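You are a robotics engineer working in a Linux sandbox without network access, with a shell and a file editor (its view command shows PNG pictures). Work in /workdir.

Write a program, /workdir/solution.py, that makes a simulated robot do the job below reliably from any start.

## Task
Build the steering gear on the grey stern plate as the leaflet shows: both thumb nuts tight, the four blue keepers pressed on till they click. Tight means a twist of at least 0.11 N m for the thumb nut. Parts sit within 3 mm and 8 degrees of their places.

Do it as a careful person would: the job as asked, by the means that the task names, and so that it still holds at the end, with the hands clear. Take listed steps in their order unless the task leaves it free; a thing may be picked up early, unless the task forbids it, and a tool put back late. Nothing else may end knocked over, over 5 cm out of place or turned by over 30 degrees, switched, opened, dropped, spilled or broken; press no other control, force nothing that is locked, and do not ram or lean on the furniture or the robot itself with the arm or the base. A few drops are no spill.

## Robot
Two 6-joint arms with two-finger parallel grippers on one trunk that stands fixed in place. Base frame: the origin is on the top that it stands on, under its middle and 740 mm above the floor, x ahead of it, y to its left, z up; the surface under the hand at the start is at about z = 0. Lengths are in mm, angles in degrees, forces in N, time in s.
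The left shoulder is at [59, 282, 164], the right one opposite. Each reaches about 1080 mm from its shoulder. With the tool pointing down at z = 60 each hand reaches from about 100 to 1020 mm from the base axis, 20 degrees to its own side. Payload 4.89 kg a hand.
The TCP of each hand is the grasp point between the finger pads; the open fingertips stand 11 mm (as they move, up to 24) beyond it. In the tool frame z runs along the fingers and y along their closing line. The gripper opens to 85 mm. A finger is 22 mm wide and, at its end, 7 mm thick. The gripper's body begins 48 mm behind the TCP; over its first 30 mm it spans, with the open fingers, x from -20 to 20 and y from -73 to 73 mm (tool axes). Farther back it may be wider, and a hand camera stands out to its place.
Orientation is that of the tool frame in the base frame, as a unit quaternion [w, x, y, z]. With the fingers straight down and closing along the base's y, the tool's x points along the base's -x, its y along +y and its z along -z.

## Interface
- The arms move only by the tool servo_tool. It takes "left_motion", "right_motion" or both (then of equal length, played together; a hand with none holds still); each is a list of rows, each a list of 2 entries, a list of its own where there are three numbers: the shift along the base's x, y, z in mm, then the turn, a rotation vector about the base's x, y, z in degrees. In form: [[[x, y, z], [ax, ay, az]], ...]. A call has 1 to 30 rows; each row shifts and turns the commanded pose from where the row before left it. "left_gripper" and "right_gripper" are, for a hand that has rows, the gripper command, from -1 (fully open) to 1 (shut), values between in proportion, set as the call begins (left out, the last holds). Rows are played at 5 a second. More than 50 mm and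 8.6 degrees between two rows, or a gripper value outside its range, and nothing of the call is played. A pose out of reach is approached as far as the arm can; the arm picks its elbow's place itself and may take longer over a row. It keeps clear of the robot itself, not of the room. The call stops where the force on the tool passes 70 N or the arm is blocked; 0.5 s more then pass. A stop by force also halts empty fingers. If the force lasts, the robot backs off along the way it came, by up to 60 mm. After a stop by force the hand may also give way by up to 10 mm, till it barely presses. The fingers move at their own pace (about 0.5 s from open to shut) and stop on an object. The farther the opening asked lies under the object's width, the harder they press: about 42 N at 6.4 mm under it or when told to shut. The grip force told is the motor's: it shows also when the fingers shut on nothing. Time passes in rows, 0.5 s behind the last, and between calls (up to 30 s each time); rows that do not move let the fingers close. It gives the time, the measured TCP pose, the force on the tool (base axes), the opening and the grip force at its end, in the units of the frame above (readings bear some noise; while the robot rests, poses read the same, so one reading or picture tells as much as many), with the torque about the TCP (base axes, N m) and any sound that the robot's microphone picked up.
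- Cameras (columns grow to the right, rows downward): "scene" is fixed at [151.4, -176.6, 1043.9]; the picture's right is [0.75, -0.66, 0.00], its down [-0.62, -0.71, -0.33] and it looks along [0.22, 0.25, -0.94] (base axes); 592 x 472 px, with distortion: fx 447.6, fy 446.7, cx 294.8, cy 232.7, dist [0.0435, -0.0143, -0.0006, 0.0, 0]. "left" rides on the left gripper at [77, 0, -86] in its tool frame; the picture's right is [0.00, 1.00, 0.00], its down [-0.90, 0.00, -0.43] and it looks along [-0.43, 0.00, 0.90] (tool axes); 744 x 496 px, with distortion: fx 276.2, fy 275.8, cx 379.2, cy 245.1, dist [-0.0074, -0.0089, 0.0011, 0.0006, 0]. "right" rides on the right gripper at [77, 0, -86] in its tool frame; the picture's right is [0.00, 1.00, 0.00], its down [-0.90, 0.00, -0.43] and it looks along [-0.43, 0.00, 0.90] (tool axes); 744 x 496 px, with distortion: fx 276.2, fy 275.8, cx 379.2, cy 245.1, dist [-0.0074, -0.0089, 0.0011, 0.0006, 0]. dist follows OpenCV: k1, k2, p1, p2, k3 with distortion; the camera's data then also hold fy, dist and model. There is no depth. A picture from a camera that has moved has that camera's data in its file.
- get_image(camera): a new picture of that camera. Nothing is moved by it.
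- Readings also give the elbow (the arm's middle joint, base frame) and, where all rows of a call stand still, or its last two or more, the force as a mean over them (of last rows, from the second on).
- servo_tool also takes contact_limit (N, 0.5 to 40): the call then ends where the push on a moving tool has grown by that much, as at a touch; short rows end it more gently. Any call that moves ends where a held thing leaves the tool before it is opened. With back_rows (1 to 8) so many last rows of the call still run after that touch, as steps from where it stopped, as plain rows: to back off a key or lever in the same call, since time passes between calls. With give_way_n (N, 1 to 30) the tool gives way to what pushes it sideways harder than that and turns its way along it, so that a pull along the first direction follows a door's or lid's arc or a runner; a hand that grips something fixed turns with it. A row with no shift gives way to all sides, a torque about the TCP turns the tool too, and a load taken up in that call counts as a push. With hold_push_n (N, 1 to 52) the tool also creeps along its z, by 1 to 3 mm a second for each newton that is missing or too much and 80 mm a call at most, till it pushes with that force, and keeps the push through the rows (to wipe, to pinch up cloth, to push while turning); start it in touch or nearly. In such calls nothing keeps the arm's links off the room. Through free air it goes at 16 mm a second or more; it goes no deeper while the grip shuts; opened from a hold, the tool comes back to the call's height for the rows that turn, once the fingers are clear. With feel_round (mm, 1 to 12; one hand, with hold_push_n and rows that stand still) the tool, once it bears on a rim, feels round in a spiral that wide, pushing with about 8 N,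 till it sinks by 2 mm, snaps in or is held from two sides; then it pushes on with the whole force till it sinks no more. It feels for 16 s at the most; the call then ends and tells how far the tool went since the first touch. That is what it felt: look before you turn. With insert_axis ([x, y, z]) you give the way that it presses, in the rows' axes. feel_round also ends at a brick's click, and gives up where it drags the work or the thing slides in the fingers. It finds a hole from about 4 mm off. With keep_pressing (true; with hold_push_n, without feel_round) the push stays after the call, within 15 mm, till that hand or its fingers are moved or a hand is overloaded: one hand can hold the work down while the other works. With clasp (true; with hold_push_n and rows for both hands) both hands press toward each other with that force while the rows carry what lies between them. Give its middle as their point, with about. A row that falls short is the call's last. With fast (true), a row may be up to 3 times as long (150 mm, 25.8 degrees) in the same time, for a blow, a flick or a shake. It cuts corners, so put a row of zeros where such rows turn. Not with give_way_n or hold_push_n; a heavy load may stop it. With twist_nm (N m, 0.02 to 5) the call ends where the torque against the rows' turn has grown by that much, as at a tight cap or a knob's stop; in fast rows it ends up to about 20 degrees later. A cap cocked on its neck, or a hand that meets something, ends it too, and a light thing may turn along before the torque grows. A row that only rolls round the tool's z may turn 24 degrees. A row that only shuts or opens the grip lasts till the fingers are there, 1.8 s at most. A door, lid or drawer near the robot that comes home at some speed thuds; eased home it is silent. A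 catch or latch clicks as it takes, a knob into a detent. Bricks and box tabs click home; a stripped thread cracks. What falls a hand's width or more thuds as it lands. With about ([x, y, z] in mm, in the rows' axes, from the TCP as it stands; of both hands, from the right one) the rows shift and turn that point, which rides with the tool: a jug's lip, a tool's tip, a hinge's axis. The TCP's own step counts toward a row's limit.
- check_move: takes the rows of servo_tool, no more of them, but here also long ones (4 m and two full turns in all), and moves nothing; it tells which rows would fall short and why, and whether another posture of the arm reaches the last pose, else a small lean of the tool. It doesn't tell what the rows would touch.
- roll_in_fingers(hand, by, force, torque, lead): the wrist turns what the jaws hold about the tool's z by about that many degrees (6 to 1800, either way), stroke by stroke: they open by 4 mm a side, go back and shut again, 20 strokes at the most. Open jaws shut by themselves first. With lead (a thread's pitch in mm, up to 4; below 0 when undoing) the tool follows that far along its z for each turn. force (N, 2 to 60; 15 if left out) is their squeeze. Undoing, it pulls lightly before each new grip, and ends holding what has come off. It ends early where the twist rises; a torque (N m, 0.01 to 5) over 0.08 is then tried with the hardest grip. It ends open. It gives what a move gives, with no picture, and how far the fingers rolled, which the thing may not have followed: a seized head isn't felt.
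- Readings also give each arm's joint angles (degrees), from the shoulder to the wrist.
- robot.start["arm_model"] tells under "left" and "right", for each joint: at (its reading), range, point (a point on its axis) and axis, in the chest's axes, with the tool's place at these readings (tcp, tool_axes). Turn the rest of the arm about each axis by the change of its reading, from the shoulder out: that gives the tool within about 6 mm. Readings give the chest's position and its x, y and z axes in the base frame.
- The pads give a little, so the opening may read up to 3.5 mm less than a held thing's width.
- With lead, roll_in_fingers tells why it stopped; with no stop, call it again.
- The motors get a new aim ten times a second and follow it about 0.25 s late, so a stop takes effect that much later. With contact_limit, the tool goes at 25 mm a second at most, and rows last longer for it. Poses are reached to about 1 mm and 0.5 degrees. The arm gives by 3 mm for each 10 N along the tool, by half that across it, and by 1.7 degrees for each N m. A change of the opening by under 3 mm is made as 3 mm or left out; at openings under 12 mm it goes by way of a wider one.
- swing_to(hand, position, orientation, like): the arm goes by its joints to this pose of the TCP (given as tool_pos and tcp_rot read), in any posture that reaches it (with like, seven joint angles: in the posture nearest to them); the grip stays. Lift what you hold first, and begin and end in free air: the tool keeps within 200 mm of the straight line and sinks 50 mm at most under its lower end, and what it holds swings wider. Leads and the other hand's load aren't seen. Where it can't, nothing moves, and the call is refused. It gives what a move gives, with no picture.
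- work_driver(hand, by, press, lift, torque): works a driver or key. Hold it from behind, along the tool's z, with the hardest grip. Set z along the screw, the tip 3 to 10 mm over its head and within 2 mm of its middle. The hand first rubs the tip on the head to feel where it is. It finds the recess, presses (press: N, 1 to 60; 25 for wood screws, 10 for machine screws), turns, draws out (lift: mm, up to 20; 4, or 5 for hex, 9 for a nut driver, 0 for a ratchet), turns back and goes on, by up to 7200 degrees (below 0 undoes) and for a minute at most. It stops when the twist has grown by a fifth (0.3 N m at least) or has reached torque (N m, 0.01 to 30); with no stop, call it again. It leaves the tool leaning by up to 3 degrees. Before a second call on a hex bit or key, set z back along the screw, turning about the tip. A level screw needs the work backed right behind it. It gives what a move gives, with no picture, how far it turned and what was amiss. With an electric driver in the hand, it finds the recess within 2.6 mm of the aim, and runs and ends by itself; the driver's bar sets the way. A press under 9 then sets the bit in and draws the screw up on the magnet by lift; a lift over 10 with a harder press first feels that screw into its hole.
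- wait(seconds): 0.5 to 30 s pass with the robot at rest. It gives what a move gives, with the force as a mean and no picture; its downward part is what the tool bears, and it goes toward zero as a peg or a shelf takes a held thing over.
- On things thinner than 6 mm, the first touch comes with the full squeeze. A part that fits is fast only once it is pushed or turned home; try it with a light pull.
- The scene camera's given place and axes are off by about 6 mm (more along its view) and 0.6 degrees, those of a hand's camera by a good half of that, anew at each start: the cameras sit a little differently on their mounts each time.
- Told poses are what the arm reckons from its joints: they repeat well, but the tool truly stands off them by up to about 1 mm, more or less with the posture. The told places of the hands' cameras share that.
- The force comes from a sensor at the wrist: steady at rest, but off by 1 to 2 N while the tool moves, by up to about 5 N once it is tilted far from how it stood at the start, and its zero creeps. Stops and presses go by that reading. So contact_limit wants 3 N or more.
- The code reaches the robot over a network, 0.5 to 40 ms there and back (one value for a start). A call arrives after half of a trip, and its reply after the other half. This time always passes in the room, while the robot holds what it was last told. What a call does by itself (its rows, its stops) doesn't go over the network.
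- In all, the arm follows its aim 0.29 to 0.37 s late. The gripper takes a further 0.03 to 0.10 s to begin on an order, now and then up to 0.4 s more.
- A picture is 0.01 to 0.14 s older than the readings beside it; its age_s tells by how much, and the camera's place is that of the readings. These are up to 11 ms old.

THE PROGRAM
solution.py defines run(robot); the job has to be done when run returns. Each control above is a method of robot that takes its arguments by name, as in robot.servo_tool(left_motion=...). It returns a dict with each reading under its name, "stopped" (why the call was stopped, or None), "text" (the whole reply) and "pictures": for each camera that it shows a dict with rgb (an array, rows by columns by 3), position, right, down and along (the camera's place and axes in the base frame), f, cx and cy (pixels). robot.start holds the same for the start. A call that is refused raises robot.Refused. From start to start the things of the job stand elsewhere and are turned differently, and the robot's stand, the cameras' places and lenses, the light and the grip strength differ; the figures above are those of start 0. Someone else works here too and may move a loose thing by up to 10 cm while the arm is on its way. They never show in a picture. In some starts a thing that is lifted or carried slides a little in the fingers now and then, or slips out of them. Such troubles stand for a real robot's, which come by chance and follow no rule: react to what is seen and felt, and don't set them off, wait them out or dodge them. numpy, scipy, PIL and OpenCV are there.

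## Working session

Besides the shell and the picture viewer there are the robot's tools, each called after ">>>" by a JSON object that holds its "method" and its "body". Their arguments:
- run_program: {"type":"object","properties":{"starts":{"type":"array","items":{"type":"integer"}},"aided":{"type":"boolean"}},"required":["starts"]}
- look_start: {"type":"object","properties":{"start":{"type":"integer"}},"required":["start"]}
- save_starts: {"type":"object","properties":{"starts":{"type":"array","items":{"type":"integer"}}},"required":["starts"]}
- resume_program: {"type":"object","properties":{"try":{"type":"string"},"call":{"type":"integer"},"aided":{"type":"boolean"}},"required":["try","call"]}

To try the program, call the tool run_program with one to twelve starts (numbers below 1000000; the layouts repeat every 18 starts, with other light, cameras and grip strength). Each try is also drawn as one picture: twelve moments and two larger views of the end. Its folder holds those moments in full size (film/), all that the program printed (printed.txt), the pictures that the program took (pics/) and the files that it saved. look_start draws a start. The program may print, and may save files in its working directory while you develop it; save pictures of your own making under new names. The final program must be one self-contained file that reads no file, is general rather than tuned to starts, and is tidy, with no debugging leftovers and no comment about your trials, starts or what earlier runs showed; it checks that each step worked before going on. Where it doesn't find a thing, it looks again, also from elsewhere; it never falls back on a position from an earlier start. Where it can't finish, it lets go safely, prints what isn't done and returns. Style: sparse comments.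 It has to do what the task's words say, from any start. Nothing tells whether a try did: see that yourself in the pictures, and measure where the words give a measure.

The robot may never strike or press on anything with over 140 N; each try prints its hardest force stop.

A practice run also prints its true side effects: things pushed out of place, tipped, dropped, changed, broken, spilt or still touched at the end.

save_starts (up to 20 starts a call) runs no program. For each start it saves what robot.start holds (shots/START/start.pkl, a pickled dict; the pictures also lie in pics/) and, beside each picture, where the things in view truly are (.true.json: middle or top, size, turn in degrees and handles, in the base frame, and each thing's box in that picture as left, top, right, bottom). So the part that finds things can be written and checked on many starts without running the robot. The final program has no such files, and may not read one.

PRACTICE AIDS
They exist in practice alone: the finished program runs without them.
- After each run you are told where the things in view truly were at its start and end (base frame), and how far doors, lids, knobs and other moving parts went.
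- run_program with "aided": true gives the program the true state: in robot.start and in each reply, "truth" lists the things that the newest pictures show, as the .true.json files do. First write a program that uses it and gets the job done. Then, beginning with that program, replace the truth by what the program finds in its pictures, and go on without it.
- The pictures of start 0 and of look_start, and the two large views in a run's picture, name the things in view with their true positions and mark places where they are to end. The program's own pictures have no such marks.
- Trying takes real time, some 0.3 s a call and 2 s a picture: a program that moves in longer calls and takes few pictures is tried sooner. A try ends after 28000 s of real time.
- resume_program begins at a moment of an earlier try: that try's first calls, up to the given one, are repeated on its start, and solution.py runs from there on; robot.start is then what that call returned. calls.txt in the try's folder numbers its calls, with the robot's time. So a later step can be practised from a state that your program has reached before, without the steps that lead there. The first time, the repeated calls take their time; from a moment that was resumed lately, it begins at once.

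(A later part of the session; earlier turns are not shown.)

```bash
cd /workdir; cat src/c_parts.py; sed -n 1,148p src/b_shape.py; cat t33.py t34.py t35.py off.py
```

```text
# ---------------------------------------------------------------- the kit
# The plate's frame lies on the mat between the rudder tubes, with x towards the rounded end.

TUBES = ((0, 50), (0, -50))
STUDS = ((-100, -1), (-100, 81))
ARM_THICK, PIN_TOP = 4.5, 19.0


def square(half, z, side):
    corners = [(-half, -half, z), (half, -half, z), (half, half, z), (-half, half, z)]
    return [(corners[i - 1], corners[i], side) for i in range(4)]


def tiller_shape(length, pins):
    return Shape([(-length, 0, -5.8, 5.8, 0, ARM_THICK)],
                 [(0, 0, 8, 0, 17.8), (0, 0, 2.9, -32.7, 0)]
                 + [(-x, 0, 2.2, ARM_THICK, 18.6) for x in pins], step=1.2)


def link_shape(half):
    return Shape([(-half, half, -4.5, 4.5, 0, 4.3)], [(x, 0, 7, 0, 4.3) for x in (-half, half)],
                 [(x, 0, 2.8, z, side) for x in (-half, half) for z, side in ((4.3, 1), (0, -1))], step=1.2)


PLATE = Shape(
    [(-129.8, -20, -99.7, 99.7, 0, 12), (-20, 34.6, -45, 59.7, 0, 12), (-20, -5.4, 59.7, 99.7, 0, 12),
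     (-118.5, -115.4, 6.5, 73.5, 12, 27.2), (-84.6, -81.5, 6.5, 73.5, 12, 27.2),
     (-118.5, -81.5, 6.5, 9.6, 12, 27.2), (-118.5, -81.5, 70.4, 73.5, 12, 27.2)],
    [(-20, -45, 54.6, 0, 12), (-5.4, 59.7, 40, 0, 12)] + [(*at, 10.85, 12, 53.7) for at in TUBES]
    + [(*at, 5.95, 12, 48) for at in STUDS] + [(*at, 2, 48, 63.5) for at in STUDS],
    [(*at, 6.15, 53, 1) for at in TUBES]
    + [(*at, 2.9, 12.8, 1) for at in ((25, 0), (-45, 90), (-45, -90), (-120, -90))], step=2.5)

STANDS = Shape(
    [(-125, 55, 135, 225, 0, 3.8), (-125, 55, -235, -138, 0, 3.8)],
    [(35, 180, 7, 3.8, 37.7), (35, -165, 7, 3.8, 37.7), (-105, 155, 2.4, 3.8, 12.5), (-105, 205, 1.7, 3.8, 9.5),
     (-105, -160, 1.7, 3.8, 9.5), (-105, -215, 2.4, 3.8, 12.5)], step=3)
RACK = Shape([(66, 150, 26, 34, 0, 11.9), (66, 150, -34, -26, 0, 11.9), (103, 113, -26, 26, 0, 3.8)], step=2)

# The leaflet's frame lies on the middle of its foot edge, with x up its face and z out of it.
LEAFLET_SLOPE, LEAFLET_FOOT = 60.2, 5.0
LEAFLET_FACE = Shape([(0, 298, -210, 210, -2, 0)],
                     lines=[((7, -202, 0), (7, 202, 0), 1)] + [((7, y, 0), (260, y, 0), 1) for y in (-202, 202)], step=8)
LEAFLET = Shape([(-2, 300, -212, 212, -180, 1.5)], step=8)

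# Round the work place, in the plate's frame: the wall with its sill, and the neighbouring kits with their leaflets.
SURROUNDS = [(400, 600, -1300, 1300, 1500), (-400, 400, 345, 1100, 45), (100, 400, 430, 1100, 290),
             (-400, 400, -1300, -670, 70), (160, 400, -1300, -740, 290)]

TRUNK = Shape([(-115, 74, -40, 40, 75, 135)], [(0, 0, 53, 0, 75), (60, 420, 92, 0, 60), (60, -420, 92, 0, 60)], step=6)

SHAPES = {
    "servo": Shape([(-14.6, 14.6, -29.9, 29.9, 0, 46.3), (-11, 11, -48, 48, 36, 39.1),
                    (-3, 3, -17, -11, 52, 63.5)], [(0, -14, 10, 46.3, 51.7)],
                   [(0, y, 3, z, side) for y in (-41, 41) for z, side in ((39.1, 1), (36, -1))]),
    "nut": Shape([], [(0, 0, 5.8, 0, 9.5), (0, 0, 11, 9.5, 22)],
                 [(0, 0, 2.2, 22, 1), (0, 0, 2.2, 0, -1)], step=1),
    "bush": Shape([], [(0, 0, 5.9, 0.3, 18.4), (0, 0, 9.5, 18.4, 27.7)],
                  [(0, 0, 3.2, 27.2, 1), (0, 0, 3.2, 0.3, -1)], step=1),
    "red tiller": tiller_shape(47, (40,)),
    "green tiller": tiller_shape(77, (40, 70)),
    "horn": Shape([(-8.05, 8.05, -8.05, 8.05, 0, 14), (8, 37, -6, 6, 0, ARM_THICK)],
                  [(30, 0, 2.35, ARM_THICK, 19)], lines=square(3.15, 14, 1) + square(3.15, 0, -1), step=1),
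    "tie bar": link_shape(50),
    "drag link": link_shape(38),
    "keeper": Shape([], [(0, 0, 6.85, 0.2, 12.7)], [(0, 0, 2.8, 0.2, -1)], step=1),
}
KIT = {"drag link": 1, "tie bar": 1, "red tiller": 1, "green tiller": 1, "servo": 1, "bush": 2, "keeper": 4, "horn": 1, "nut": 2}
ROUND, LINKS, TILLERS = ("nut", "bush", "keeper"), ("tie bar", "drag link"), ("red tiller", "green tiller")
SWINGING = (*TILLERS, "horn")


# ---------------------------------------------------------------- the gripper

CAMERA_CASE = Shape([(38, 100, -14, 14, -126, -100), (66, 96, -14, 14, -100, -84)], step=7)


def tip_reach(gap):
    """How far the fingertips stand beyond the TCP at an opening."""
    return np.sqrt(57.15 ** 2 - (gap / 2 - 5) ** 2) - 32.9


@functools.lru_cache(maxsize=None)
def gripper_shapes(gap):
    """The fingers, the rest of the hand, and its camera."""
    def both(half_width, inner, outer, z0, z1):
        return [(-half_width, half_width, inner, outer, z0, z1), (-half_width, half_width, -outer, -inner, z0, z1)]

    h, tip = gap / 2, tip_reach(gap)
    fingers = Shape(both(11, h, h + 7.5, tip - 38, tip) + both(8, h + 7.5, h + 13.5, tip - 38, tip - 6), step=2)
    links = both(12, h, h + 25, tip - 44, tip - 37)
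    for back in (56, 68, 80, 92, 104):
        outer = np.interp(back, (54, 90), (h + 32, max(68, h + 31)))
        links += both(20, max(0.0, h * (110 - back) / 70 - 8), outer, tip - back, tip - back + 12)
    hand = Shape(links + [(-20, 20, -40, 40, -104, -48), (-55, -34, -19, 19, -121, -82)], [(0, 0, 38, -200, -103)],
                 step=7)
    return fingers, hand, CAMERA_CASE


def gripper_at(pose, gap):
    return [Body(shape, pose, "gripper") for shape in gripper_shapes(round(gap * 2) / 2)]


# ---------------------------------------------------------------- shapes

def spaced(length, step):
    count = max(2, int(length / step + 0.37))
    return (np.arange(count) + 0.5) / count


class Shape:
    """Boxes (x0, x1, y0, y1, z0, z1) and upright cylinders (x, y, radius, z0, z1).

    Rings (x, y, radius, z, side) are the rims of holes, and lines (start, end, side) further edges,
    seen from above (side 1) or from below (-1).
    """

    def __init__(self, boxes=(), cylinders=(), rings=(), lines=(), step=1.5):
        self.boxes = np.array(boxes, float).reshape(-1, 6)
        self.cylinders = np.array(cylinders, float).reshape(-1, 5)
        self.bores = np.array(list({ring[:3] for ring in rings}), float).reshape(-1, 3)
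        self.step = step
        lines = list(lines)
        for box in self.boxes:
            for ends in itertools.combinations(itertools.product(*box.reshape(3, 2)), 2):
                if np.count_nonzero(np.subtract(*ends)) == 1:
                    lines.append((*ends, 0))
        rings = list(rings) + [(x, y, r, z, 0) for x, y, r, *ends in self.cylinders for z in ends]
        points, tangents, sides = [], [], []
        for a, b, side in lines:
            d = np.subtract(b, a)
            t = spaced(np.linalg.norm(d), step)
            points.append(a + t[:, None] * d)
            tangents.append(np.tile(unit(d), (len(t), 1)))
            sides.append(np.full(len(t), side))
        for x, y, r, z, side in rings:
            t = 2 * np.pi * spaced(max(2 * np.pi * r, 12 * min(step, 4)), step)
            points.append(np.c_[x + r * np.cos(t), y + r * np.sin(t), np.full(len(t), z)])
            tangents.append(np.c_[-np.sin(t), np.cos(t), 0 * t])
            sides.append(np.full(len(t), side))
        points, tangents, sides = np.vstack(points), np.vstack(tangents), np.concatenate(sides)
        keep = (sides != 0) | self.creased(points, tangents)
        self.points, self.tangents, self.sides = points[keep], tangents[keep], sides[keep]
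        self.low, self.high = self.points.min(0), self.points.max(0)
        self.middle = (self.low + self.high) / 2
        self.radius = np.linalg.norm(self.points - self.middle, axis=1).max()

    def balls(self):
        """A few balls (x, y, z, radius) that cover the shape."""
        cells = np.floor((self.points - self.low) / 17).astype(int)
        groups = [self.points[(cells == cell).all(1)] for cell in np.unique(cells, axis=0)]
        return np.array([(*(g.min(0) + g.max(0)) / 2, np.linalg.norm(np.ptp(g, axis=0)) / 2 + 2) for g in groups])

    def creased(self, points, tangents):
        """Which points lie on a true edge rather than on a flat face or inside."""
        first = np.where(np.abs(tangents[:, 2:]) > 0.5, X, Z)
        second = np.cross(tangents, first)
        inside = sum(self.distance(points + 0.2 * (np.cos(a) * first + np.sin(a) * second)) < 0
                     for a in np.radians(np.arange(22.5, 360, 45)))
        return (inside != 4) & (inside < 8)

    def edges(self, eye):
        """Edge points and tangents, with the cylinders' outlines as seen from eye, and which face it."""
        points, tangents = [self.points], [self.tangents]
        for x, y, r, z0, z1 in self.cylinders:
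            d = eye[:2] - (x, y)
            spread = np.arccos(min(1.0, r / max(np.hypot(*d), 1e-6)))
            z = z0 + (z1 - z0) * spaced(z1 - z0, self.step)
            for a in np.arctan2(d[1], d[0]) + np.array([-spread, spread]):
                points.append(np.c_[np.full(len(z), x + r * np.cos(a)), np.full(len(z), y + r * np.sin(a)), z])
                tangents.append(np.tile(Z, (len(z), 1)))
        points = np.vstack(points)
        facing = np.ones(len(points), bool)
        facing[:len(self.sides)] = self.sides * (eye[2] - self.points[:, 2]) >= 0
        return points, np.vstack(tangents), facing

    def spans(self, eye, rays, grow=0.0):
        """For each ray from eye and each solid: where along it the ray enters and leaves."""
        rays = np.where(np.abs(rays) < 1e-9, 1e-9, rays)
        near, far = [], []
        if len(self.boxes):
            a = (self.boxes[:, 0::2] - grow - eye) / rays[:, None]
            b = (self.boxes[:, 1::2] + grow - eye) / rays[:, None]
            near.append(np.minimum(a, b).max(2))
            far.append(np.maximum(a, b).min(2))
        if len(self.cylinders):
            c = self.cylinders
            offset = eye[:2] - c[:, :2]
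            square = (rays[:, :2] ** 2).sum(1)[:, None]
            mid = -(rays[:, :2] @ offset.T) / square
            rest = mid ** 2 - ((offset ** 2).sum(1) - (c[:, 2] + grow) ** 2) / square
            half = np.where(rest > 0, np.sqrt(np.abs(rest)), -1.0)
            a, b = (c[:, 3] - grow - eye[2]) / rays[:, 2:], (c[:, 4] + grow - eye[2]) / rays[:, 2:]
            near.append(np.maximum(mid - half, np.minimum(a, b)))
            far.append(np.minimum(mid + half, np.maximum(a, b)))
        return np.hstack(near), np.hstack(far)

    def hides(self, eye, points, grow=-0.05, slack=0.0):
        rays = points - eye
        near, far = self.spans(eye, rays, grow)
        end = 1 - slack / np.linalg.norm(rays, axis=1, keepdims=True)
        return ((near < far) & (near < end) & (far > 0)).any(1)

    def distance(self, points):
        """Signed distance from points to the shape."""
        best = np.full(len(points), np.inf)
        if len(self.boxes):
            d = np.maximum(self.boxes[:, 0::2] - points[:, None], points[:, None] - self.boxes[:, 1::2])
            best = (np.linalg.norm(np.maximum(d, 0), axis=2) + np.minimum(d.max(2), 0)).min(1)
        if len(self.cylinders):
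            c = self.cylinders
            a = np.linalg.norm(points[:, None, :2] - c[:, :2], axis=2) - c[:, 2]
            b = np.maximum(c[:, 3] - points[:, 2:], points[:, 2:] - c[:, 4])
            d = np.hypot(np.maximum(a, 0), np.maximum(b, 0)) + np.minimum(np.maximum(a, b), 0)
            best = np.minimum(best, d.min(1))
        for x, y, radius in self.bores:
            best = np.maximum(best, radius - np.hypot(points[:, 0] - x, points[:, 1] - y))
        return best


class Body:
    """A shape at a pose, with the views that show it there."""

    def __init__(self, shape, pose, name=""):
        self.shape, self.pose, self.name, self.views = shape, pose, name, []

    @property
    def middle(self):
        return self.pose(self.shape.middle)

    @property
    def points(self):
        return self.pose(self.shape.points)

    def distance(self, points, limit=np.inf):
        """Signed distances of points; those farther off than limit only get a lower bound."""
        local = self.pose.local(points)
        result = np.maximum(self.shape.low - local, local - self.shape.high).max(1)
        near = result < limit
        if near.any():
            result[near] = self.shape.distance(local[near])
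        return result

    def clearance(self, other, limit=15.0):
        apart = np.linalg.norm(self.middle - other.middle) - self.shape.radius - other.shape.radius
        if apart > limit:
            return limit
        return min(limit, self.distance(other.points, limit).min(), other.distance(self.points, limit).min())

from off import *
import glob,sys
rng=np.random.default_rng(int(sys.argv[1])); run=sys.argv[2]
states=[int(f[-8:-4]) for f in sorted(glob.glob(f'runs/{run}/s*.pkl'))]
t0=time.time(); res=[]
while time.time()-t0<float(sys.argv[3]):
    call=rng.choice(states); b=offline(run,call)
    seat=next((s for s in b.seats if not s.part),None)
    if not seat: continue
    same=[p for p in b.things(*b.fitted) if p.name==seat.kind]
    if not same: continue
    part=same[0]; goal=seat.pose(b.plate.pose); k=seat.kind; home=part.middle
    rests={'servo':[np.eye(3),rot(Y,90),rot(Y,-90)],'horn':[np.eye(3),rot(X,90),rot(X,-90)]}.get(k, [np.eye(3),rot(X,180),rot(Y,90),rot(Y,90)] if k in ROUND else [np.eye(3)] if k in LINKS else FLAT)
    for _ in range(200):
        R=rot(Z,rng.uniform(0,360))@rests[rng.integers(len(rests))]
        spot=(home+(goal.p-home)*rng.random()+rng.normal(0,45,3))*(1,1,0)
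        ok=False
        for z in (0,3.9,12.1):
            part.pose=resting(part.shape,R,spot+Z*z)
            if min(part.clearance(t) for t in b.things(part))>-0.3:
                ok=z==0 or min(t.distance(spot[None]+Z*z)[0] for t in b.fixtures)<0.5; break
        if ok: break
    squared(part); b.costs={}; t=time.time()
    def onward(body): return b.plan(body,goal,seat.yaws,seat.steepest,b.things(part))
    p=onward(part); how='direct'
    if not p: b.costs={}; p=b.plan_stopover(part,onward); how='stop' if p else 'NONE'
    near=sorted((round(float(part.clearance(x,40)),1),x.name) for x in b.things(part))[:2]
    print(how,k,b.plate.pose.local(part.middle).round(),'tilt',round(angle(part.pose.R[:,2],Z)),near,round(time.time()-t,1),flush=True)
    if not p: res.append((run,call,k,part.pose.p,part.pose.R,home))
pickle.dump(res,open(f'none{sys.argv[1]}.pkl','wb'))
from off import *
import sys
res=load('none1.pkl')+load('none2.pkl')
def case(r):
    run,call,k,p,R,home=r; b=offline(run,call); seat=next(s for s in b.seats if not s.part)
    part=[x for x in b.things(*b.fitted) if x.name==k][0]; part.pose=Pose(p,R); return b,seat,part
if __name__=='__main__':
  for r in res:
    b,seat,part=case(r); loc=b.plate.pose.local(part.middle)
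    if np.linalg.norm(loc[:2]-(15,164))<2 or np.linalg.norm(loc[:2]-(-219,34))<2:
        print(part.name,loc,part.pose.p[2]); things=b.things(part)
        for R,w,tips,merits in grasps(part.name):
            T=part.pose@Pose(tips[0]-tip_reach(w)*R[:,2],R)
            if angle(T.R[:,2],-Z)<(5 if part.name!='bush' else 50):
                print(round(angle(T.R[:,2],-Z)),len(tips),b.cost(T,w,things),[(t.round(1).tolist(),round(finger_room(part.pose@Pose(t-tip_reach(w)*R[:,2],R),w,things),2)) for t in tips[::max(1,len(tips)//4)]]); 
from t34 import *
k0=int(sys.argv[1]); t0=time.time(); left=[]
for r in res[k0::2]:
    if len(sys.argv)>3 and not re.search(sys.argv[3],r[2]): continue
    if time.time()-t0>float(sys.argv[2]): break
    b,seat,part=case(r); goal=seat.pose(b.plate.pose); t=time.time()
    def onward(body): return b.plan(body,goal,seat.yaws,seat.steepest,b.things(part))
    p=onward(part); how='direct'
    if not p: p=b.plan_stopover(part,onward); how='stop' if p else 'NONE'
    near=sorted((round(float(part.clearance(x,40)),1),x.name) for x in b.things(part))[:2]
    print(how,part.name,b.plate.pose.local(part.middle).round(),'tilt',round(angle(part.pose.R[:,2],Z)),near,round(time.time()-t,1),flush=True)
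# offline Builder from a recorded state
from dv import *
def offline(run,call,start=None):
    S=load(f'/workdir/runs/{run}/s{call:04d}.pkl')
    st=load(f'/workdir/shots/{int(run.split("start")[1])%18}/start.pkl')
    class R:
        start=st; Refused=KeyError
        def check_move(**k): return dict(text='')
    b=Builder(R); bodies=[Body(ALLSH[n],Pose(p,Rm),n) for n,p,Rm in S['scene']]
    b.fixtures=[x for x in bodies if x.name not in SHAPES]; b.parts=[x for x in bodies if x.name in SHAPES]
    b.plate=[x for x in bodies if x.name=='plate'][0]; frame=b.plate.pose
    b.zones+=[block(*box,frame) for box in SURROUNDS]; b.floor=ABOVE_ALL
    for seat,(i,fast) in zip(b.seats,S['seats']):
        if i is not None: seat.part,seat.fast=bodies[i],fast; b.fitted.append(seat.part)
    return b
```

```bash
cd /workdir; export OMP_NUM_THREADS=1; grep NONE o3.txt o4.txt | cut -d: -f2 | sort -k2,3 | awk 'NR%4==0' | cut -c1-140 | head -50
```

```text
NONE bush [-30.  25.  26.] tilt 180 [(0.1, 'plate'), (27.8, 'bush')] 1.6
NONE bush [10. 70. 21.] tilt 90 [(-0.1, 'plate'), (0.9, 'green tiller')] 2.3
NONE drag link [ 9. 62. 14.] tilt 0 [(-0.2, 'plate'), (16.3, 'red tiller')] 0.2
NONE drag link [-123.  -54.   14.] tilt 0 [(0.1, 'plate'), (34.6, 'servo')] 0.5
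NONE drag link [-18.  28.  14.] tilt 0 [(-0.2, 'plate'), (20.4, 'red tiller')] 0.3
NONE drag link [-32.   4.  14.] tilt 0 [(-0.2, 'plate'), (11.6, 'servo')] 0.4
NONE drag link [-35. -39.  14.] tilt 0 [(-0.1, 'plate'), (33.1, 'bush')] 0.4
NONE drag link [-41. -36.  14.] tilt 0 [(-0.2, 'plate'), (25.5, 'green tiller')] 0.3
NONE drag link [-58.  64.  14.] tilt 0 [(0.1, 'plate'), (19.0, 'servo')] 0.3
NONE drag link [-86.  -6.  14.] tilt 0 [(0.1, 'plate'), (10.1, 'servo')] 0.2
NONE drag link [-98. -30.  14.] tilt 0 [(0.1, 'plate'), (18.6, 'servo')] 0.4
NONE horn [ 141. -156.    7.] tilt 90 [(4.1, 'leaflet'), (17.0, 'keeper')] 0.2
NONE horn [-69. -57.  20.] tilt 90 [(-0.0, 'plate'), (34.7, 'green tiller')] 0.4
NONE keeper [ -1. -39.   6.] tilt 0 [(-0.3, 'plate'), (19.4, 'green tiller')] 4.8
NONE keeper [ 22. -11.   6.] tilt 0 [(0.2, 'plate'), (39.3, 'bush')] 4.5
NONE keeper [ 54. 115.   6.] tilt 180 [(12.7, 'stands'), (34.5, 'plate')] 0.6
NONE keeper [-10.  69.  19.] tilt 90 [(0.1, 'plate'), (14.1, 'red tiller')] 1.7
NONE keeper [-14.  34.  19.] tilt 90 [(-0.0, 'plate'), (13.0, 'red tiller')] 2.1
NONE keeper [-20.  54.   6.] tilt 0 [(-0.0, 'plate'), (21.3, 'red tiller')] 4.6
NONE keeper [-24.  33.  19.] tilt 90 [(0.1, 'plate'), (19.7, 'red tiller')] 2.9
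NONE keeper [-26.  81.   6.] tilt 180 [(-0.1, 'plate'), (36.4, 'red tiller')] 0.7
NONE keeper [-30. -49.  19.] tilt 90 [(-0.2, 'plate'), (20.9, 'bush')] 3.1
NONE keeper [-36.  -2.  19.] tilt 90 [(-0.0, 'plate'), (40.0, 'bush')] 6.2
NONE keeper [-39. -91.   6.] tilt 0 [(0.2, 'plate'), (40.0, 'bush')] 4.6
NONE keeper [-47.   5.  19.] tilt 90 [(0.1, 'plate'), (30.3, 'servo')] 4.4
NONE keeper [-5. 73.  6.] tilt 180 [(-0.0, 'plate'), (23.4, 'red tiller')] 0.6
NONE keeper [-53.  38.   6.] tilt 0 [(-0.1, 'plate'), (25.5, 'servo')] 5.0
NONE keeper [-59. -42.   6.] tilt 180 [(0.0, 'plate'), (40.0, 'bush')] 0.8
NONE keeper [-70.   5.  19.] tilt 90 [(0.1, 'plate'), (9.2, 'servo')] 2.6
NONE keeper [-82. -34.   6.] tilt 0 [(-0.1, 'plate'), (37.0, 'servo')] 4.8
NONE keeper [172. 327.   7.] tilt 90 [(40.0, 'bush'), (40.0, 'bush')] 1.2
NONE keeper [261. 227.   5.] tilt 0 [(17.9, 'leaflet'), (40.0, 'bush')] 1.8
NONE keeper [311. 295.   5.] tilt 180 [(40.0, 'bush'), (40.0, 'bush')] 0.6
NONE keeper [44. 17.  7.] tilt 90 [(0.5, 'plate'), (16.1, 'rack')] 1.2
NONE nut [-153.  -80.   11.] tilt 90 [(3.6, 'red tiller'), (12.1, 'plate')] 2.8
NONE nut [25. 50. 23.] tilt 90 [(-0.1, 'plate'), (12.1, 'keeper')] 2.5
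NONE tie bar [-0.  4. 14.] tilt 0 [(-0.3, 'plate'), (25.0, 'rack')] 0.4
NONE tie bar [-15. -42.  14.] tilt 0 [(-0.2, 'plate'), (18.0, 'green tiller')] 0.3
NONE tie bar [-22.   4.  14.] tilt 0 [(-0.3, 'plate'), (12.5, 'servo')] 0.3
NONE tie bar [-23.  30.  14.] tilt 0 [(-0.3, 'plate'), (6.3, 'servo')] 0.4
NONE tie bar [-42. -25.  14.] tilt 0 [(-0.2, 'plate'), (19.5, 'green tiller')] 0.4
NONE tie bar [-57.  72.  14.] tilt 0 [(0.0, 'plate'), (16.1, 'servo')] 0.6
NONE tie bar [-92. -25.  14.] tilt 0 [(0.0, 'plate'), (26.7, 'servo')] 0.4
NONE tie bar [16. 68. 14.] tilt 0 [(-0.2, 'plate'), (14.4, 'rack')] 0.5
```

```bash
cd /workdir; ls runs | tail -22; for r in runs/02[0-2]_*; do echo "== $r"; grep -h "PRINT" $r/log.txt | cut -c1-190; done
```

```text
020_start5
020_start6
020_start8
020_start9
021_start0
021_start1
021_start2
021_start3
021_start4
021_start5
021_start6
021_start7
021_start8
022_start10
022_start11
022_start12
022_start13
022_start14
022_start15
022_start16
022_start17
022_start9
== runs/020_start0
== runs/020_start1
== runs/020_start10
PRINT Trouble while trying to tighten the nut: the nut isn't on its stud
PRINT Trouble while trying to tighten the nut: the nut isn't on its stud
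PRINT Trouble while trying to tighten the nut: the nut isn't on its stud
PRINT Trouble while trying to tighten the nut: the nut isn't on its stud
PRINT Trouble while trying to tighten the nut: the nut isn't on its stud
PRINT Trouble while trying to tighten the nut: the nut isn't on its stud
PRINT Not done: a nut isn't fitted; a nut isn't fitted; a bush isn't fitted; a bush isn't fitted; a red tiller isn't fitted; a green tiller isn't fitted; a horn isn't fitted; a tie bar isn't
== runs/020_start11
PRINT Trouble while trying to tighten the nut: the nut isn't on its stud
PRINT Trouble while trying to tighten the nut: the nut isn't on its stud
PRINT Trouble while trying to tighten the nut: the nut isn't on its stud
PRINT Trouble while trying to tighten the nut: the nut isn't on its stud
PRINT Trouble while trying to tighten the nut: the nut isn't on its stud
PRINT Trouble while trying to tighten the nut: the nut isn't on its stud
PRINT Not done: a nut isn't fitted; a nut isn't fitted; a bush isn't fitted; a bush isn't fitted; a red tiller isn't fitted; a green tiller isn't fitted; a horn isn't fitted; a tie bar isn't
== runs/020_start15
PRINT Trouble while trying to fit the nut: the nut isn't where it was
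PRINT Trouble while trying to tighten the nut: the nut isn't on its stud
PRINT Trouble while trying to tighten the nut: the nut isn't on its stud
PRINT Trouble while trying to tighten the nut: the nut isn't on its stud
PRINT Trouble while trying to tighten the nut: the nut doesn't get tight on the servo
PRINT Trouble while trying to tighten the nut: the nut isn't on its stud
PRINT Trouble while trying to tighten the nut: the nut isn't on its stud
PRINT Not done: a nut isn't fitted; a nut isn't fitted; a bush isn't fitted; a bush isn't fitted; a red tiller isn't fitted; a green tiller isn't fitted; a horn isn't fitted; a tie bar isn't
== runs/020_start2
== runs/020_start3
PRINT Trouble while trying to tighten the nut: the nut isn't on its stud
PRINT Trouble while trying to tighten the nut: the nut isn't on its stud
PRINT Trouble while trying to tighten the nut: the nut isn't on its stud
PRINT Trouble while trying to tighten the nut: the nut isn't on its stud
PRINT Trouble while trying to tighten the nut: the nut isn't on its stud
PRINT Trouble while trying to tighten the nut: the nut isn't on its stud
PRINT Not done: a nut isn't fitted; a nut isn't fitted; a bush isn't fitted; a bush isn't fitted; a red tiller isn't fitted; a green tiller isn't fitted; a horn isn't fitted; a tie bar isn't
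== runs/020_start4
PRINT Trouble while trying to fit the green tiller: the right arm finds no way
PRINT the right arm finds no way
PRINT the right arm finds no way
PRINT the right arm finds no way
PRINT the right arm finds no way
PRINT Trouble while trying to fit the green tiller: the right arm finds no way
PRINT the right arm finds no way
PRINT the right arm finds no way
PRINT the right arm finds no way
PRINT the right arm finds no way
PRINT Trouble while trying to press the keeper on: there is no room to press the keeper on
PRINT Trouble while trying to press the keeper on: there is no room to press the keeper on
PRINT Trouble while trying to press the keeper on: there is no room to press the keeper on
PRINT Trouble while trying to press the keeper on: there is no room to press the keeper on
PRINT Trouble while trying to press the keeper on: there is no room to press the keeper on
PRINT Trouble while trying to press the keeper on: there is no room to press the keeper on
PRINT Not done: a keeper isn't fast; the linkage isn't centred
== runs/020_start5
PRINT Trouble while trying to tighten the nut: the nut isn't on its stud
PRINT Trouble while trying to tighten the nut: the nut isn't on its stud
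PRINT Trouble while trying to tighten the nut: the nut isn't on its stud
PRINT Trouble while trying to tighten the nut: the nut isn't on its stud
PRINT Trouble while trying to tighten the nut: the nut isn't on its stud
PRINT Trouble while trying to tighten the nut: the nut isn't on its stud
PRINT Not done: a nut isn't fitted; a nut isn't fitted; a bush isn't fitted; a bush isn't fitted; a red tiller isn't fitted; a green tiller isn't fitted; a horn isn't fitted; a tie bar isn't
== runs/020_start6
PRINT Trouble while trying to tighten the nut: the nut isn't on its stud
PRINT Trouble while trying to tighten the nut: the nut isn't on its stud
PRINT Trouble while trying to tighten the nut: the nut isn't on its stud
PRINT Trouble while trying to tighten the nut: the nut isn't on its stud
PRINT Trouble while trying to tighten the nut: the nut isn't on its stud
PRINT Trouble while trying to tighten the nut: the nut isn't on its stud
PRINT Not done: a nut isn't fitted; a nut isn't fitted; a bush isn't fitted; a bush isn't fitted; a red tiller isn't fitted; a green tiller isn't fitted; a horn isn't fitted; a tie bar isn't
== runs/020_start8
PRINT Trouble while trying to tighten the nut: the nut isn't on its stud
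PRINT Trouble while trying to tighten the nut: the nut isn't on its stud
PRINT Trouble while trying to tighten the nut: the nut isn't on its stud
PRINT Trouble while trying to tighten the nut: the nut isn't on its stud
PRINT Trouble while trying to tighten the nut: the nut isn't on its stud
PRINT Trouble while trying to tighten the nut: the nut isn't on its stud
PRINT Not done: a nut isn't fitted; a nut isn't fitted; a bush isn't fitted; a bush isn't fitted; a red tiller isn't fitted; a green tiller isn't fitted; a horn isn't fitted; a tie bar isn't
== runs/020_start9
== runs/021_start0
PRINT Trouble while trying to fit the green tiller: the green tiller isn't where it was
PRINT The steering gear is built.
== runs/021_start1
PRINT Trouble while trying to fit the bush: the bush isn't where it was
PRINT Trouble while trying to fit the red tiller: the right arm didn't arrive: stopped in row 15 (right hand): the arm was blocked (hand on something outside); the commanded pose is now the 
PRINT Trouble while trying to fit the red tiller: the right arm didn't arrive: stopped in row 16 (right hand): the arm was blocked (hand on something outside); the commanded pose is now the 
PRINT The steering gear is built.
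== runs/021_start2
== runs/021_start3
PRINT Trouble while trying to fit the keeper: the fingers met something on the way to the keeper
PRINT Trouble while trying to fit the keeper: the fingers met something on the way to the keeper
PRINT Trouble while trying to fit the keeper: the fingers met something on the way to the keeper
PRINT Trouble while trying to fit the keeper: the fingers met something on the way to the keeper
PRINT Trouble while trying to fit the keeper: the fingers met something on the way to the keeper
PRINT Trouble while trying to fit the keeper: the fingers met something on the way to the keeper
PRINT Not done: a keeper isn't fitted; a keeper isn't fast; a keeper isn't fast; a keeper isn't fast; the linkage isn't centred
== runs/021_start4
PRINT Trouble while trying to press the keeper on: the keeper hasn't clicked on
PRINT The steering gear is built.
== runs/021_start5
PRINT Trouble while trying to fit the bush: the right arm didn't arrive: stopped in row 3 (right hand): the held thing left the tool; the commanded pose is now the measured one
PRINT Trouble while trying to fit the bush: no bush is in sight
PRINT Trouble while trying to fit the bush: no bush is in sight
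PRINT Trouble while trying to fit the bush: no bush is in sight
PRINT Trouble while trying to fit the red tiller: the right arm didn't arrive: stopped in row 16 (right hand): the held thing left the tool; the commanded pose is now the measured one
PRINT Trouble while trying to press the keeper on: the keeper hasn't clicked on
PRINT The steering gear is built.
== runs/021_start6
PRINT The steering gear is built.
== runs/021_start7
PRINT The steering gear is built.
== runs/021_start8
PRINT Trouble while trying to fit the green tiller: the right arm didn't arrive: stopped in row 15 (right hand): the arm was blocked (hand on something outside); the commanded pose is now th
PRINT The steering gear is built.
== runs/022_start10
PRINT Trouble while trying to fit the servo: the right arm didn't arrive: stopped in row 9 (right hand): the held thing left the tool; the commanded pose is now the measured one
PRINT Trouble while trying to fit the servo: no servo is in sight
PRINT Trouble while trying to fit the servo: no servo is in sight
PRINT Trouble while trying to fit the servo: no servo is in sight
PRINT Trouble while trying to fit the servo: no servo is in sight
PRINT Trouble while trying to fit the servo: no servo is in sight
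PRINT Not done: a servo isn't fitted; a nut isn't fitted; a nut isn't fitted; a bush isn't fitted; a bush isn't fitted; a red tiller isn't fitted; a green tiller isn't fitted; a horn isn't f
== runs/022_start11
PRINT Trouble while trying to fit the horn: the right arm finds no way
PRINT The steering gear is built.
== runs/022_start12
PRINT Trouble while trying to fit the red tiller: the fingers met something on the way to the red tiller
PRINT Trouble while trying to fit the green tiller: the right arm didn't arrive: stopped in row 18 (right hand): the held thing left the tool; the commanded pose is now the measured one
PRINT Trouble while trying to fit the tie bar: the right arm didn't arrive: stopped in row 3 (right hand): the held thing left the tool; the commanded pose is now the measured one
PRINT Trouble while trying to fit the tie bar: the tie bar doesn't sit well in the fingers
PRINT The steering gear is built.
== runs/022_start13
PRINT Trouble while trying to fit the servo: the left arm didn't arrive: None
PRINT Trouble while trying to fit the red tiller: the red tiller isn't in the fingers
PRINT The steering gear is built.
== runs/022_start14
PRINT Trouble while trying to fit the red tiller: the fingers met something on the way to the red tiller
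PRINT Trouble while trying to fit the green tiller: the green tiller isn't in the fingers
PRINT The steering gear is built.
== runs/022_start15
PRINT Trouble while trying to fit the green tiller: the fingers met something on the way to the green tiller
PRINT Trouble while trying to fit the horn: the right arm didn't arrive: stopped in row 11 (right hand): the held thing left the tool; the commanded pose is now the measured one
PRINT The steering gear is built.
== runs/022_start16
PRINT Trouble while trying to fit the horn: the right arm didn't arrive: stopped in row 3 (right hand): the held thing left the tool; the commanded pose is now the measured one
PRINT Trouble while trying to centre the linkage: the gear doesn't stand amidships
PRINT Trouble while trying to fit the tie bar: no tie bar is in sight
PRINT The steering gear is built.
== runs/022_start17
PRINT The steering gear is built.
== runs/022_start9
PRINT The steering gear is built.
```

```bash
cd /workdir; cat dev_log.py mkstate.py lg.py around.sh
```

```text
import pickle,time,sys,traceback,re
np.set_printoptions(precision=2,suppress=True,linewidth=200)
LOG=open('log.txt','w'); B=None; NCALL=[0]; T=[0.0]
def log(*a): print(*a,file=LOG,flush=True)
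def rel(p): return B.plate.pose.local(p) if B is not None and hasattr(B,'plate') else p
def callers():
    f=sys._getframe(2); out=[]
    while f:
        if f.f_code.co_name not in ('play','move','read','rest','<listcomp>','<genexpr>','wrapped','look','look_'): out.append(f.f_code.co_name)
        f=f.f_back
    return '<'.join(out[:2])
class Spy:
    def __init__(s,r): s.r=r; s.start=r.start; s.Refused=r.Refused
    def __getattr__(s,n):
        def wrapped(**k):
            rep=getattr(s.r,n)(**k); NCALL[0]+=1
            if 'time_s' in rep: T[0]=rep['time_s']
            if n in('servo_tool','roll_in_fingers','wait','swing_to'):
                who=callers()
                side=k.get('hand') or ('left' if 'left_motion' in k else 'right' if 'right_motion' in k else None)
                if side is None:
                    f=sys._getframe(1); side=f.f_locals['self'].side if 'self' in f.f_locals and hasattr(f.f_locals['self'],'side') else 'left'
                arm=B.arms[SIDES.index(side)]
                p=np.array(rep[side+'_tool_pos'])+arm.mount.bias
                extra=[l for l in rep['text'].split('\n') if not re.match(r'(left|right)_|time_s|chest|stopped',l) and l.strip()]
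                log(f"#{NCALL[0]} {T[0]:.0f}s {side[0]} {n[:4]} {who} p{rel(p)} F{np.array(rep[side+'_force'])} T{np.array(rep[side+'_torque'])} g{rep[side+'_finger_gap']}/{rep[side+'_grip_force']}",(rep['stopped'] or '')[:90].replace('the force on the tool changed by as much as was asked','TOUCH').split(';')[0],' '.join(extra)[:500])
            return rep
        return wrapped
def pack(v):
    return dict(jpg=v.rgb,told=(v.told.p,v.told.R),focus=v.focus,centre=v.centre,dist=v.dist,own=v.own,side=v.side,error=v.mount.error.copy(),bias=v.mount.bias.copy(),balls=v.balls,hands=v.hands,grey=v.mount.grey)
_look=Cell.look
def look_(self,arm):
    v=_look(self,arm); v.side=arm.side; v.hands=[(a.at.p,a.at.R,a.gap) for a in (arm,self.other(arm))]; return v
Cell.look=look_
def scene(self): return [(b.name,b.pose.p.copy(),b.pose.R.copy()) for b in self.fixtures+self.parts]
NM=[0]
_measure=Hands.measure
def measure(self,part,supports,*a,**k):
    before=scene(self); p0=part.pose; s0=[b.pose for b in supports]
    r=_measure(self,part,supports,*a,**k); NM[0]+=1
    pickle.dump(dict(views=[pack(v) for v in part.views],before=before,after=scene(self),part=(self.fixtures+self.parts).index(part),supports=[(self.fixtures+self.parts).index(b) for b in supports]),open(f'm{NM[0]:02d}.pkl','wb'))
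    log(f'MEASURE m{NM[0]:02d}',part.name,np.round(r,2),'at',rel(part.pose.p),'moved',part.pose.p-p0.p,np.degrees(rotvec(part.pose.R@p0.R.T)),'tilt',round(angle(part.pose.R[:,2],Z),1),'sup',[(rel(b.pose.p),round(heading(b.pose.R[:,0])-heading(self.plate.pose.R[:,0]),1) if b.name not in ROUND else '') for b in supports],'own',[v.own[:3] for v in part.views])
    return r
Hands.measure=measure
_confirm=Hands.confirm
def confirm(self,view,part):
    out=[]
    for body in self.things(*self.fixtures,*self.fitted):
        if np.linalg.norm(body.middle-part.middle)<110+body.shape.radius:
            others=self.things(body); t=Body(body.shape,body.pose)
            fit([view],[(t,spreads(1.2,1.2,0.5,1.5,1.5,2))],others=others,reach=5,cameras=False)
            sc,n=agreement([view],t,others,slack=1.0); out.append(f"{'*'*(body is part)}{body.name[:4]} {sc:.2f}/{n} d{np.linalg.norm(t.middle-body.middle):.1f}")
    log('CONFIRM',*out); NM[0]+=1
    pickle.dump(dict(views=[pack(view)],before=scene(self),after=scene(self),part=(self.fixtures+self.parts).index(part),supports=[]),open(f'c{NM[0]:02d}.pkl','wb'))
    return _confirm(self,view,part)
Hands.confirm=confirm
_pick=Hands.pick
def pick(self,part,plan):
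    a,b=part.pose@plan.tool,plan.goal@plan.tool
    log(f'PICK {part.name} at {rel(part.pose.p)} {plan.arm.side} lean {angle(a.R[:,2],-Z):.0f}/{angle(b.R[:,2],-Z):.0f} score {plan.score:.2f} tip {plan.tool((0,0,tip_reach(plan.width)))} to {rel(plan.goal.p)} cpu {time.process_time():.0f}')
    return _pick(self,part,plan)
Hands.pick=pick
_find=find_parts
def find_parts(views,known,wanted,low,high):
    r=_find(views,known,wanted,low,high); log('FIND',len(views),wanted,[(b.name[:4],round(float(s),2),rel(b.middle).round(),round(angle(b.pose.R[:,2],Z))) for b,s in r])
    if len(views)<8 or len(r)<sum(wanted.values()):
        NM[0]+=1; pickle.dump(dict(views=[pack(v) for v in views],before=scene(B),wanted=wanted,low=low,high=high),open(f'f{NM[0]:02d}.pkl','wb'))
    return r
_print=print
def print(*a,**k):
    _print(*a,**k)
    if 'file' not in k: log('PRINT',*a)
def state(b):
    all_=b.fixtures+b.parts
    return dict(scene=[(n,p.tolist(),R.tolist()) for n,p,R in scene(b)],mounts={a.side:(a.mount.error.tolist(),a.mount.bias.tolist(),a.mount.grey.tolist()) for a in b.arms},
        seats=[(all_.index(s.part) if s.part else None,bool(s.fast)) for s in b.seats],model=b.arms[0].robot.start['arm_model'],last=[p.tolist() for p in b.last_seen],call=NCALL[0])
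_next=Builder.next_step
def next_step(self):
    r=_next(self); log('STEP',r and r[0],'call',NCALL[0],'t',T[0],'cpu',round(time.process_time()))
    pickle.dump(state(self),open(f's{NCALL[0]:04d}.pkl','wb')); return r
Builder.next_step=next_step
_review=Builder.review; _round=Survey.look_round; LAST=[None]
def look_round(self,*a): LAST[0]=_round(self,*a); return LAST[0]
Survey.look_round=look_round
def review(self):
    before=scene(self); _review(self); NM[0]+=1; views=LAST[0]
    pickle.dump(dict(views=[pack(v) for v in views],before=before,after=scene(self),part=1,supports=[]),open(f'r{NM[0]:02d}.pkl','wb'))
    log(f'REVIEW r{NM[0]:02d}',len(views),*[f"{s.kind[:3]} {agreement(views,s.part,self.things(),1.0)[0]:.2f} {rel(s.part.pose.p).round(1)}"+(f" y{heading(s.part.pose.R[:,0])-heading(self.plate.pose.R[:,0]):.1f} t{angle(s.part.pose.R[:,2],Z):.1f}" if s.kind in SWINGING else '') for s in self.seats if s.part])
Builder.review=review
def dev_run(robot,job):
    global B
    B=Builder(Spy(robot))
    try: job(B)
    except Exception: log(traceback.format_exc()); _print(traceback.format_exc()[-600:])
    B.finish()
    _print('calls',NCALL[0],'time',T[0],'cpu',round(time.process_time()))
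def run(robot): dev_run(robot,lambda b:b.build())
# mkstate.py run call -> dev_state.py (embedded state for resume_program at that call)
import sys,pickle
S=pickle.load(open(f'/workdir/runs/{sys.argv[1]}/s{int(sys.argv[2]):04d}.pkl','rb'))
open('/workdir/dev_state.py','w').write('STATE='+repr(S)+'''
def restore(b):
    sh=dict(SHAPES,plate=PLATE,stands=STANDS,rack=RACK,leaflet=LEAFLET,trunk=TRUNK)
    bodies=[Body(sh[n],Pose(p,R),n) for n,p,R in STATE['scene']]
    b.fixtures=[x for x in bodies if x.name not in SHAPES]; b.parts=[x for x in bodies if x.name in SHAPES]
    b.plate=[x for x in bodies if x.name=='plate'][0]; frame=b.plate.pose; b.last_seen=[np.array(p) for p in STATE['last']]
    b.zones+=[block(*box,frame) for box in SURROUNDS]; b.floor=ABOVE_ALL
    for arm in b.arms:
        e,bias,grey=STATE['mounts'][arm.side]; arm.mount.error[:]=e; arm.mount.bias[:]=bias; arm.mount.grey=np.array(grey,np.float32); arm.rest(); arm.aim=arm.at
    for seat,(i,fast) in zip(b.seats,STATE['seats']):
        if i is not None: seat.part,seat.fast=bodies[i],fast; b.fitted.append(seat.part)
def resumed(robot,job):
    robot.start.setdefault('arm_model',STATE['model']); robot.start.setdefault('chest position',STATE.get('chest',[0,0,164])); dev_run(robot,lambda b:(restore(b),job(b)))
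def run(robot): resumed(robot,lambda b:b.work())
''')
import sys,re
# lg.py run first last [skip-regex]
L=open(f'/workdir/runs/{sys.argv[1]}/log.txt').read().split('\n')
a,b=int(sys.argv[2]),int(sys.argv[3]); skip=sys.argv[4] if len(sys.argv)>4 else 'glide|wait|steer|CONFIRM|grip<post|release<'
n=0
for l in L:
    m=re.match(r'#(\d+)',l)
    if m: n=int(m[1])
    if a<=n<=b and (not re.search(skip,l) or 'stopped' in l):
        l=re.sub(r" (left|right) joints allow a turn about the tool's z of: \[.*?\]",'',l); l=re.sub(r' own \[array.*','',l); l=re.sub(r'stopped in row (\d+) \(\w+ hand\):',r'@\1',l)
        l=re.sub(r'\s+',' ',l).replace('[ ','[').replace(' ]',']').replace('array','').replace(' serv ',' ').replace('np.float64','')
        if len(sys.argv)<6: l=re.sub(r' T\[.*?\]','',l)
        print(l[:600])
#!/bin/bash
# around.sh run pattern before after [nth]
n=$(grep -n "$2" runs/$1/log.txt | sed -n "${5:-1}p" | cut -d: -f1); sed -n "$((n-$3)),$((n+$4))p" runs/$1/log.txt | sed -E "s/ (left|right) joints allow a turn about the tool's z of: \[[^]]*\]//g; s/  */ /g; s/own \[array.*//; s/ T\[[^]]*\]//; s/ serv / /; s/array//g; s/stopped in row/@/" | cut -c1-${W:-200}
```

```bash
cd /workdir; for r in runs/02[12]_*; do n=$(grep -c "^#.*left the tool" $r/log.txt); grep -n "^#.*glide.*left the tool" $r/log.txt | cut -d: -f1 | while read k; do echo "== $r"; head -n $k $r/log.txt | grep "^PICK" | tail -1 | sed 's/  */ /g' | cut -c1-150; sed -n "${k}p" $r/log.txt | sed 's/  */ /g'| cut -c1-110; tail -n +$k $r/log.txt | grep -m1 "^PICK" | sed 's/  */ /g'| cut -c1-150; done; done
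```

```text
== runs/021_start5
PICK bush at [-248.11 122.02 0.6 ] right lean 0/0 score 0.76 tip [ 0. 0. 20.3] to [ -0. -50. 35.6] cpu 63
#449 640s r serv glide<line_up p[ 1.74 -50.44 99.54] F[0.9 0. 0.6] T[0. 0.13 0. ] g0.0/25.1 stopped in row 3 (
PICK red tiller at [-118.17 -127.3 8.27] right lean 10/10 score 0.43 tip [-30.66 -1.41 2.2 ] to [-164.33 -309.43 10.89] cpu 221
== runs/021_start5
PICK red tiller at [-118.17 -127.3 8.27] right lean 10/10 score 0.43 tip [-30.66 -1.41 2.2 ] to [-164.33 -309.43 10.89] cpu 221
#1451 1832s r serv glide<travel p[-126.76 -320.86 140.38] F[ 1.2 -0.3 0. ] T[0.02 0.2 0.01] g0.0/24.9 stopped 
PICK red tiller at [-209.23 -316.94 7.85] right lean 59/30 score -0.06 tip [0. 3.61 7.15] to [-0.61 49.36 63.61] cpu 224
== runs/022_start10
PICK servo at [ -91.64 -434.55 -1.09] right lean 10/10 score 0.95 tip [-0. -1.17 26.39] to [-100. 40. 12.] cpu 63
#178 213s r serv glide<follow p[ -16.99 -332.97 219.67] F[-1.9 1. -0.7] T[-0.14 -0.26 0.02] g0.0/25.0 stopped 
== runs/022_start12
PICK green tiller at [ 49.71 -335.11 6.78] right lean 39/50 score -0.15 tip [ 0. 2.16 10.71] to [ 0.13 -49.43 64.04] cpu 126
#643 926s r serv glide<follow p[ 53.73 -133.34 182.92] F[-0.9 -2. -2.6] T[-0.03 -0.02 0. ] g0.0/31.2 stopped i
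PICK green tiller at [ -47.91 -206.27 11.33] left lean 49/40 score -0.08 tip [0. 4.07 7.52] to [ -0.02 -49.58 63.94] cpu 143
== runs/022_start12
PICK tie bar at [135. 0.42 11.92] right lean 1/0 score 0.76 tip [ 0. 0. -1.] to [-40.67 0.74 67.7 ] cpu 151
#795 1144s r serv glide<pick p[134.78 0.89 70.74] F[0. 0.4 0.6] T[-0.07 -0.02 -0.02] g0.0/34.1 stopped in row 
PICK tie bar at [136. 0.15 13.92] left lean 27/0 score 0.61 tip [ 0. 0. -1.] to [-40.62 0.3 67.74] cpu 156
== runs/022_start15
PICK horn at [-209.34 -187.48 -0.35] right lean 1/0 score 0.82 tip [0. 0. 5.7] to [-99.93 26.29 63.69] cpu 165
#787 1251s r serv glide<follow p[-151.64 -90.41 165.17] F[0.2 0. 0.1] T[-0.02 0.03 0.01] g0.0/26.9 stopped in 
PICK horn at [-183.83 -140.07 8.28] left lean 50/40 score -0.13 tip [0. 3.06 8.53] to [ -7.05 -328.86 2.35] cpu 183
== runs/022_start16
PICK horn at [ 101.03 -310.88 -1.43] right lean 1/0 score 0.84 tip [0. 0. 5.7] to [-99.36 25.68 64.53] cpu 100
#573 863s r serv glide<pick p[ 102.13 -310.89 64.41] F[ 0. 0.4 -0.5] T[-0.07 0. 0.06] g0.0/28.8 stopped in row
PICK horn at [ 102.97 -305.99 -1.5 ] right lean 1/0 score 0.84 tip [0. 0. 5.7] to [-99.51 25.69 64.33] cpu 114
```

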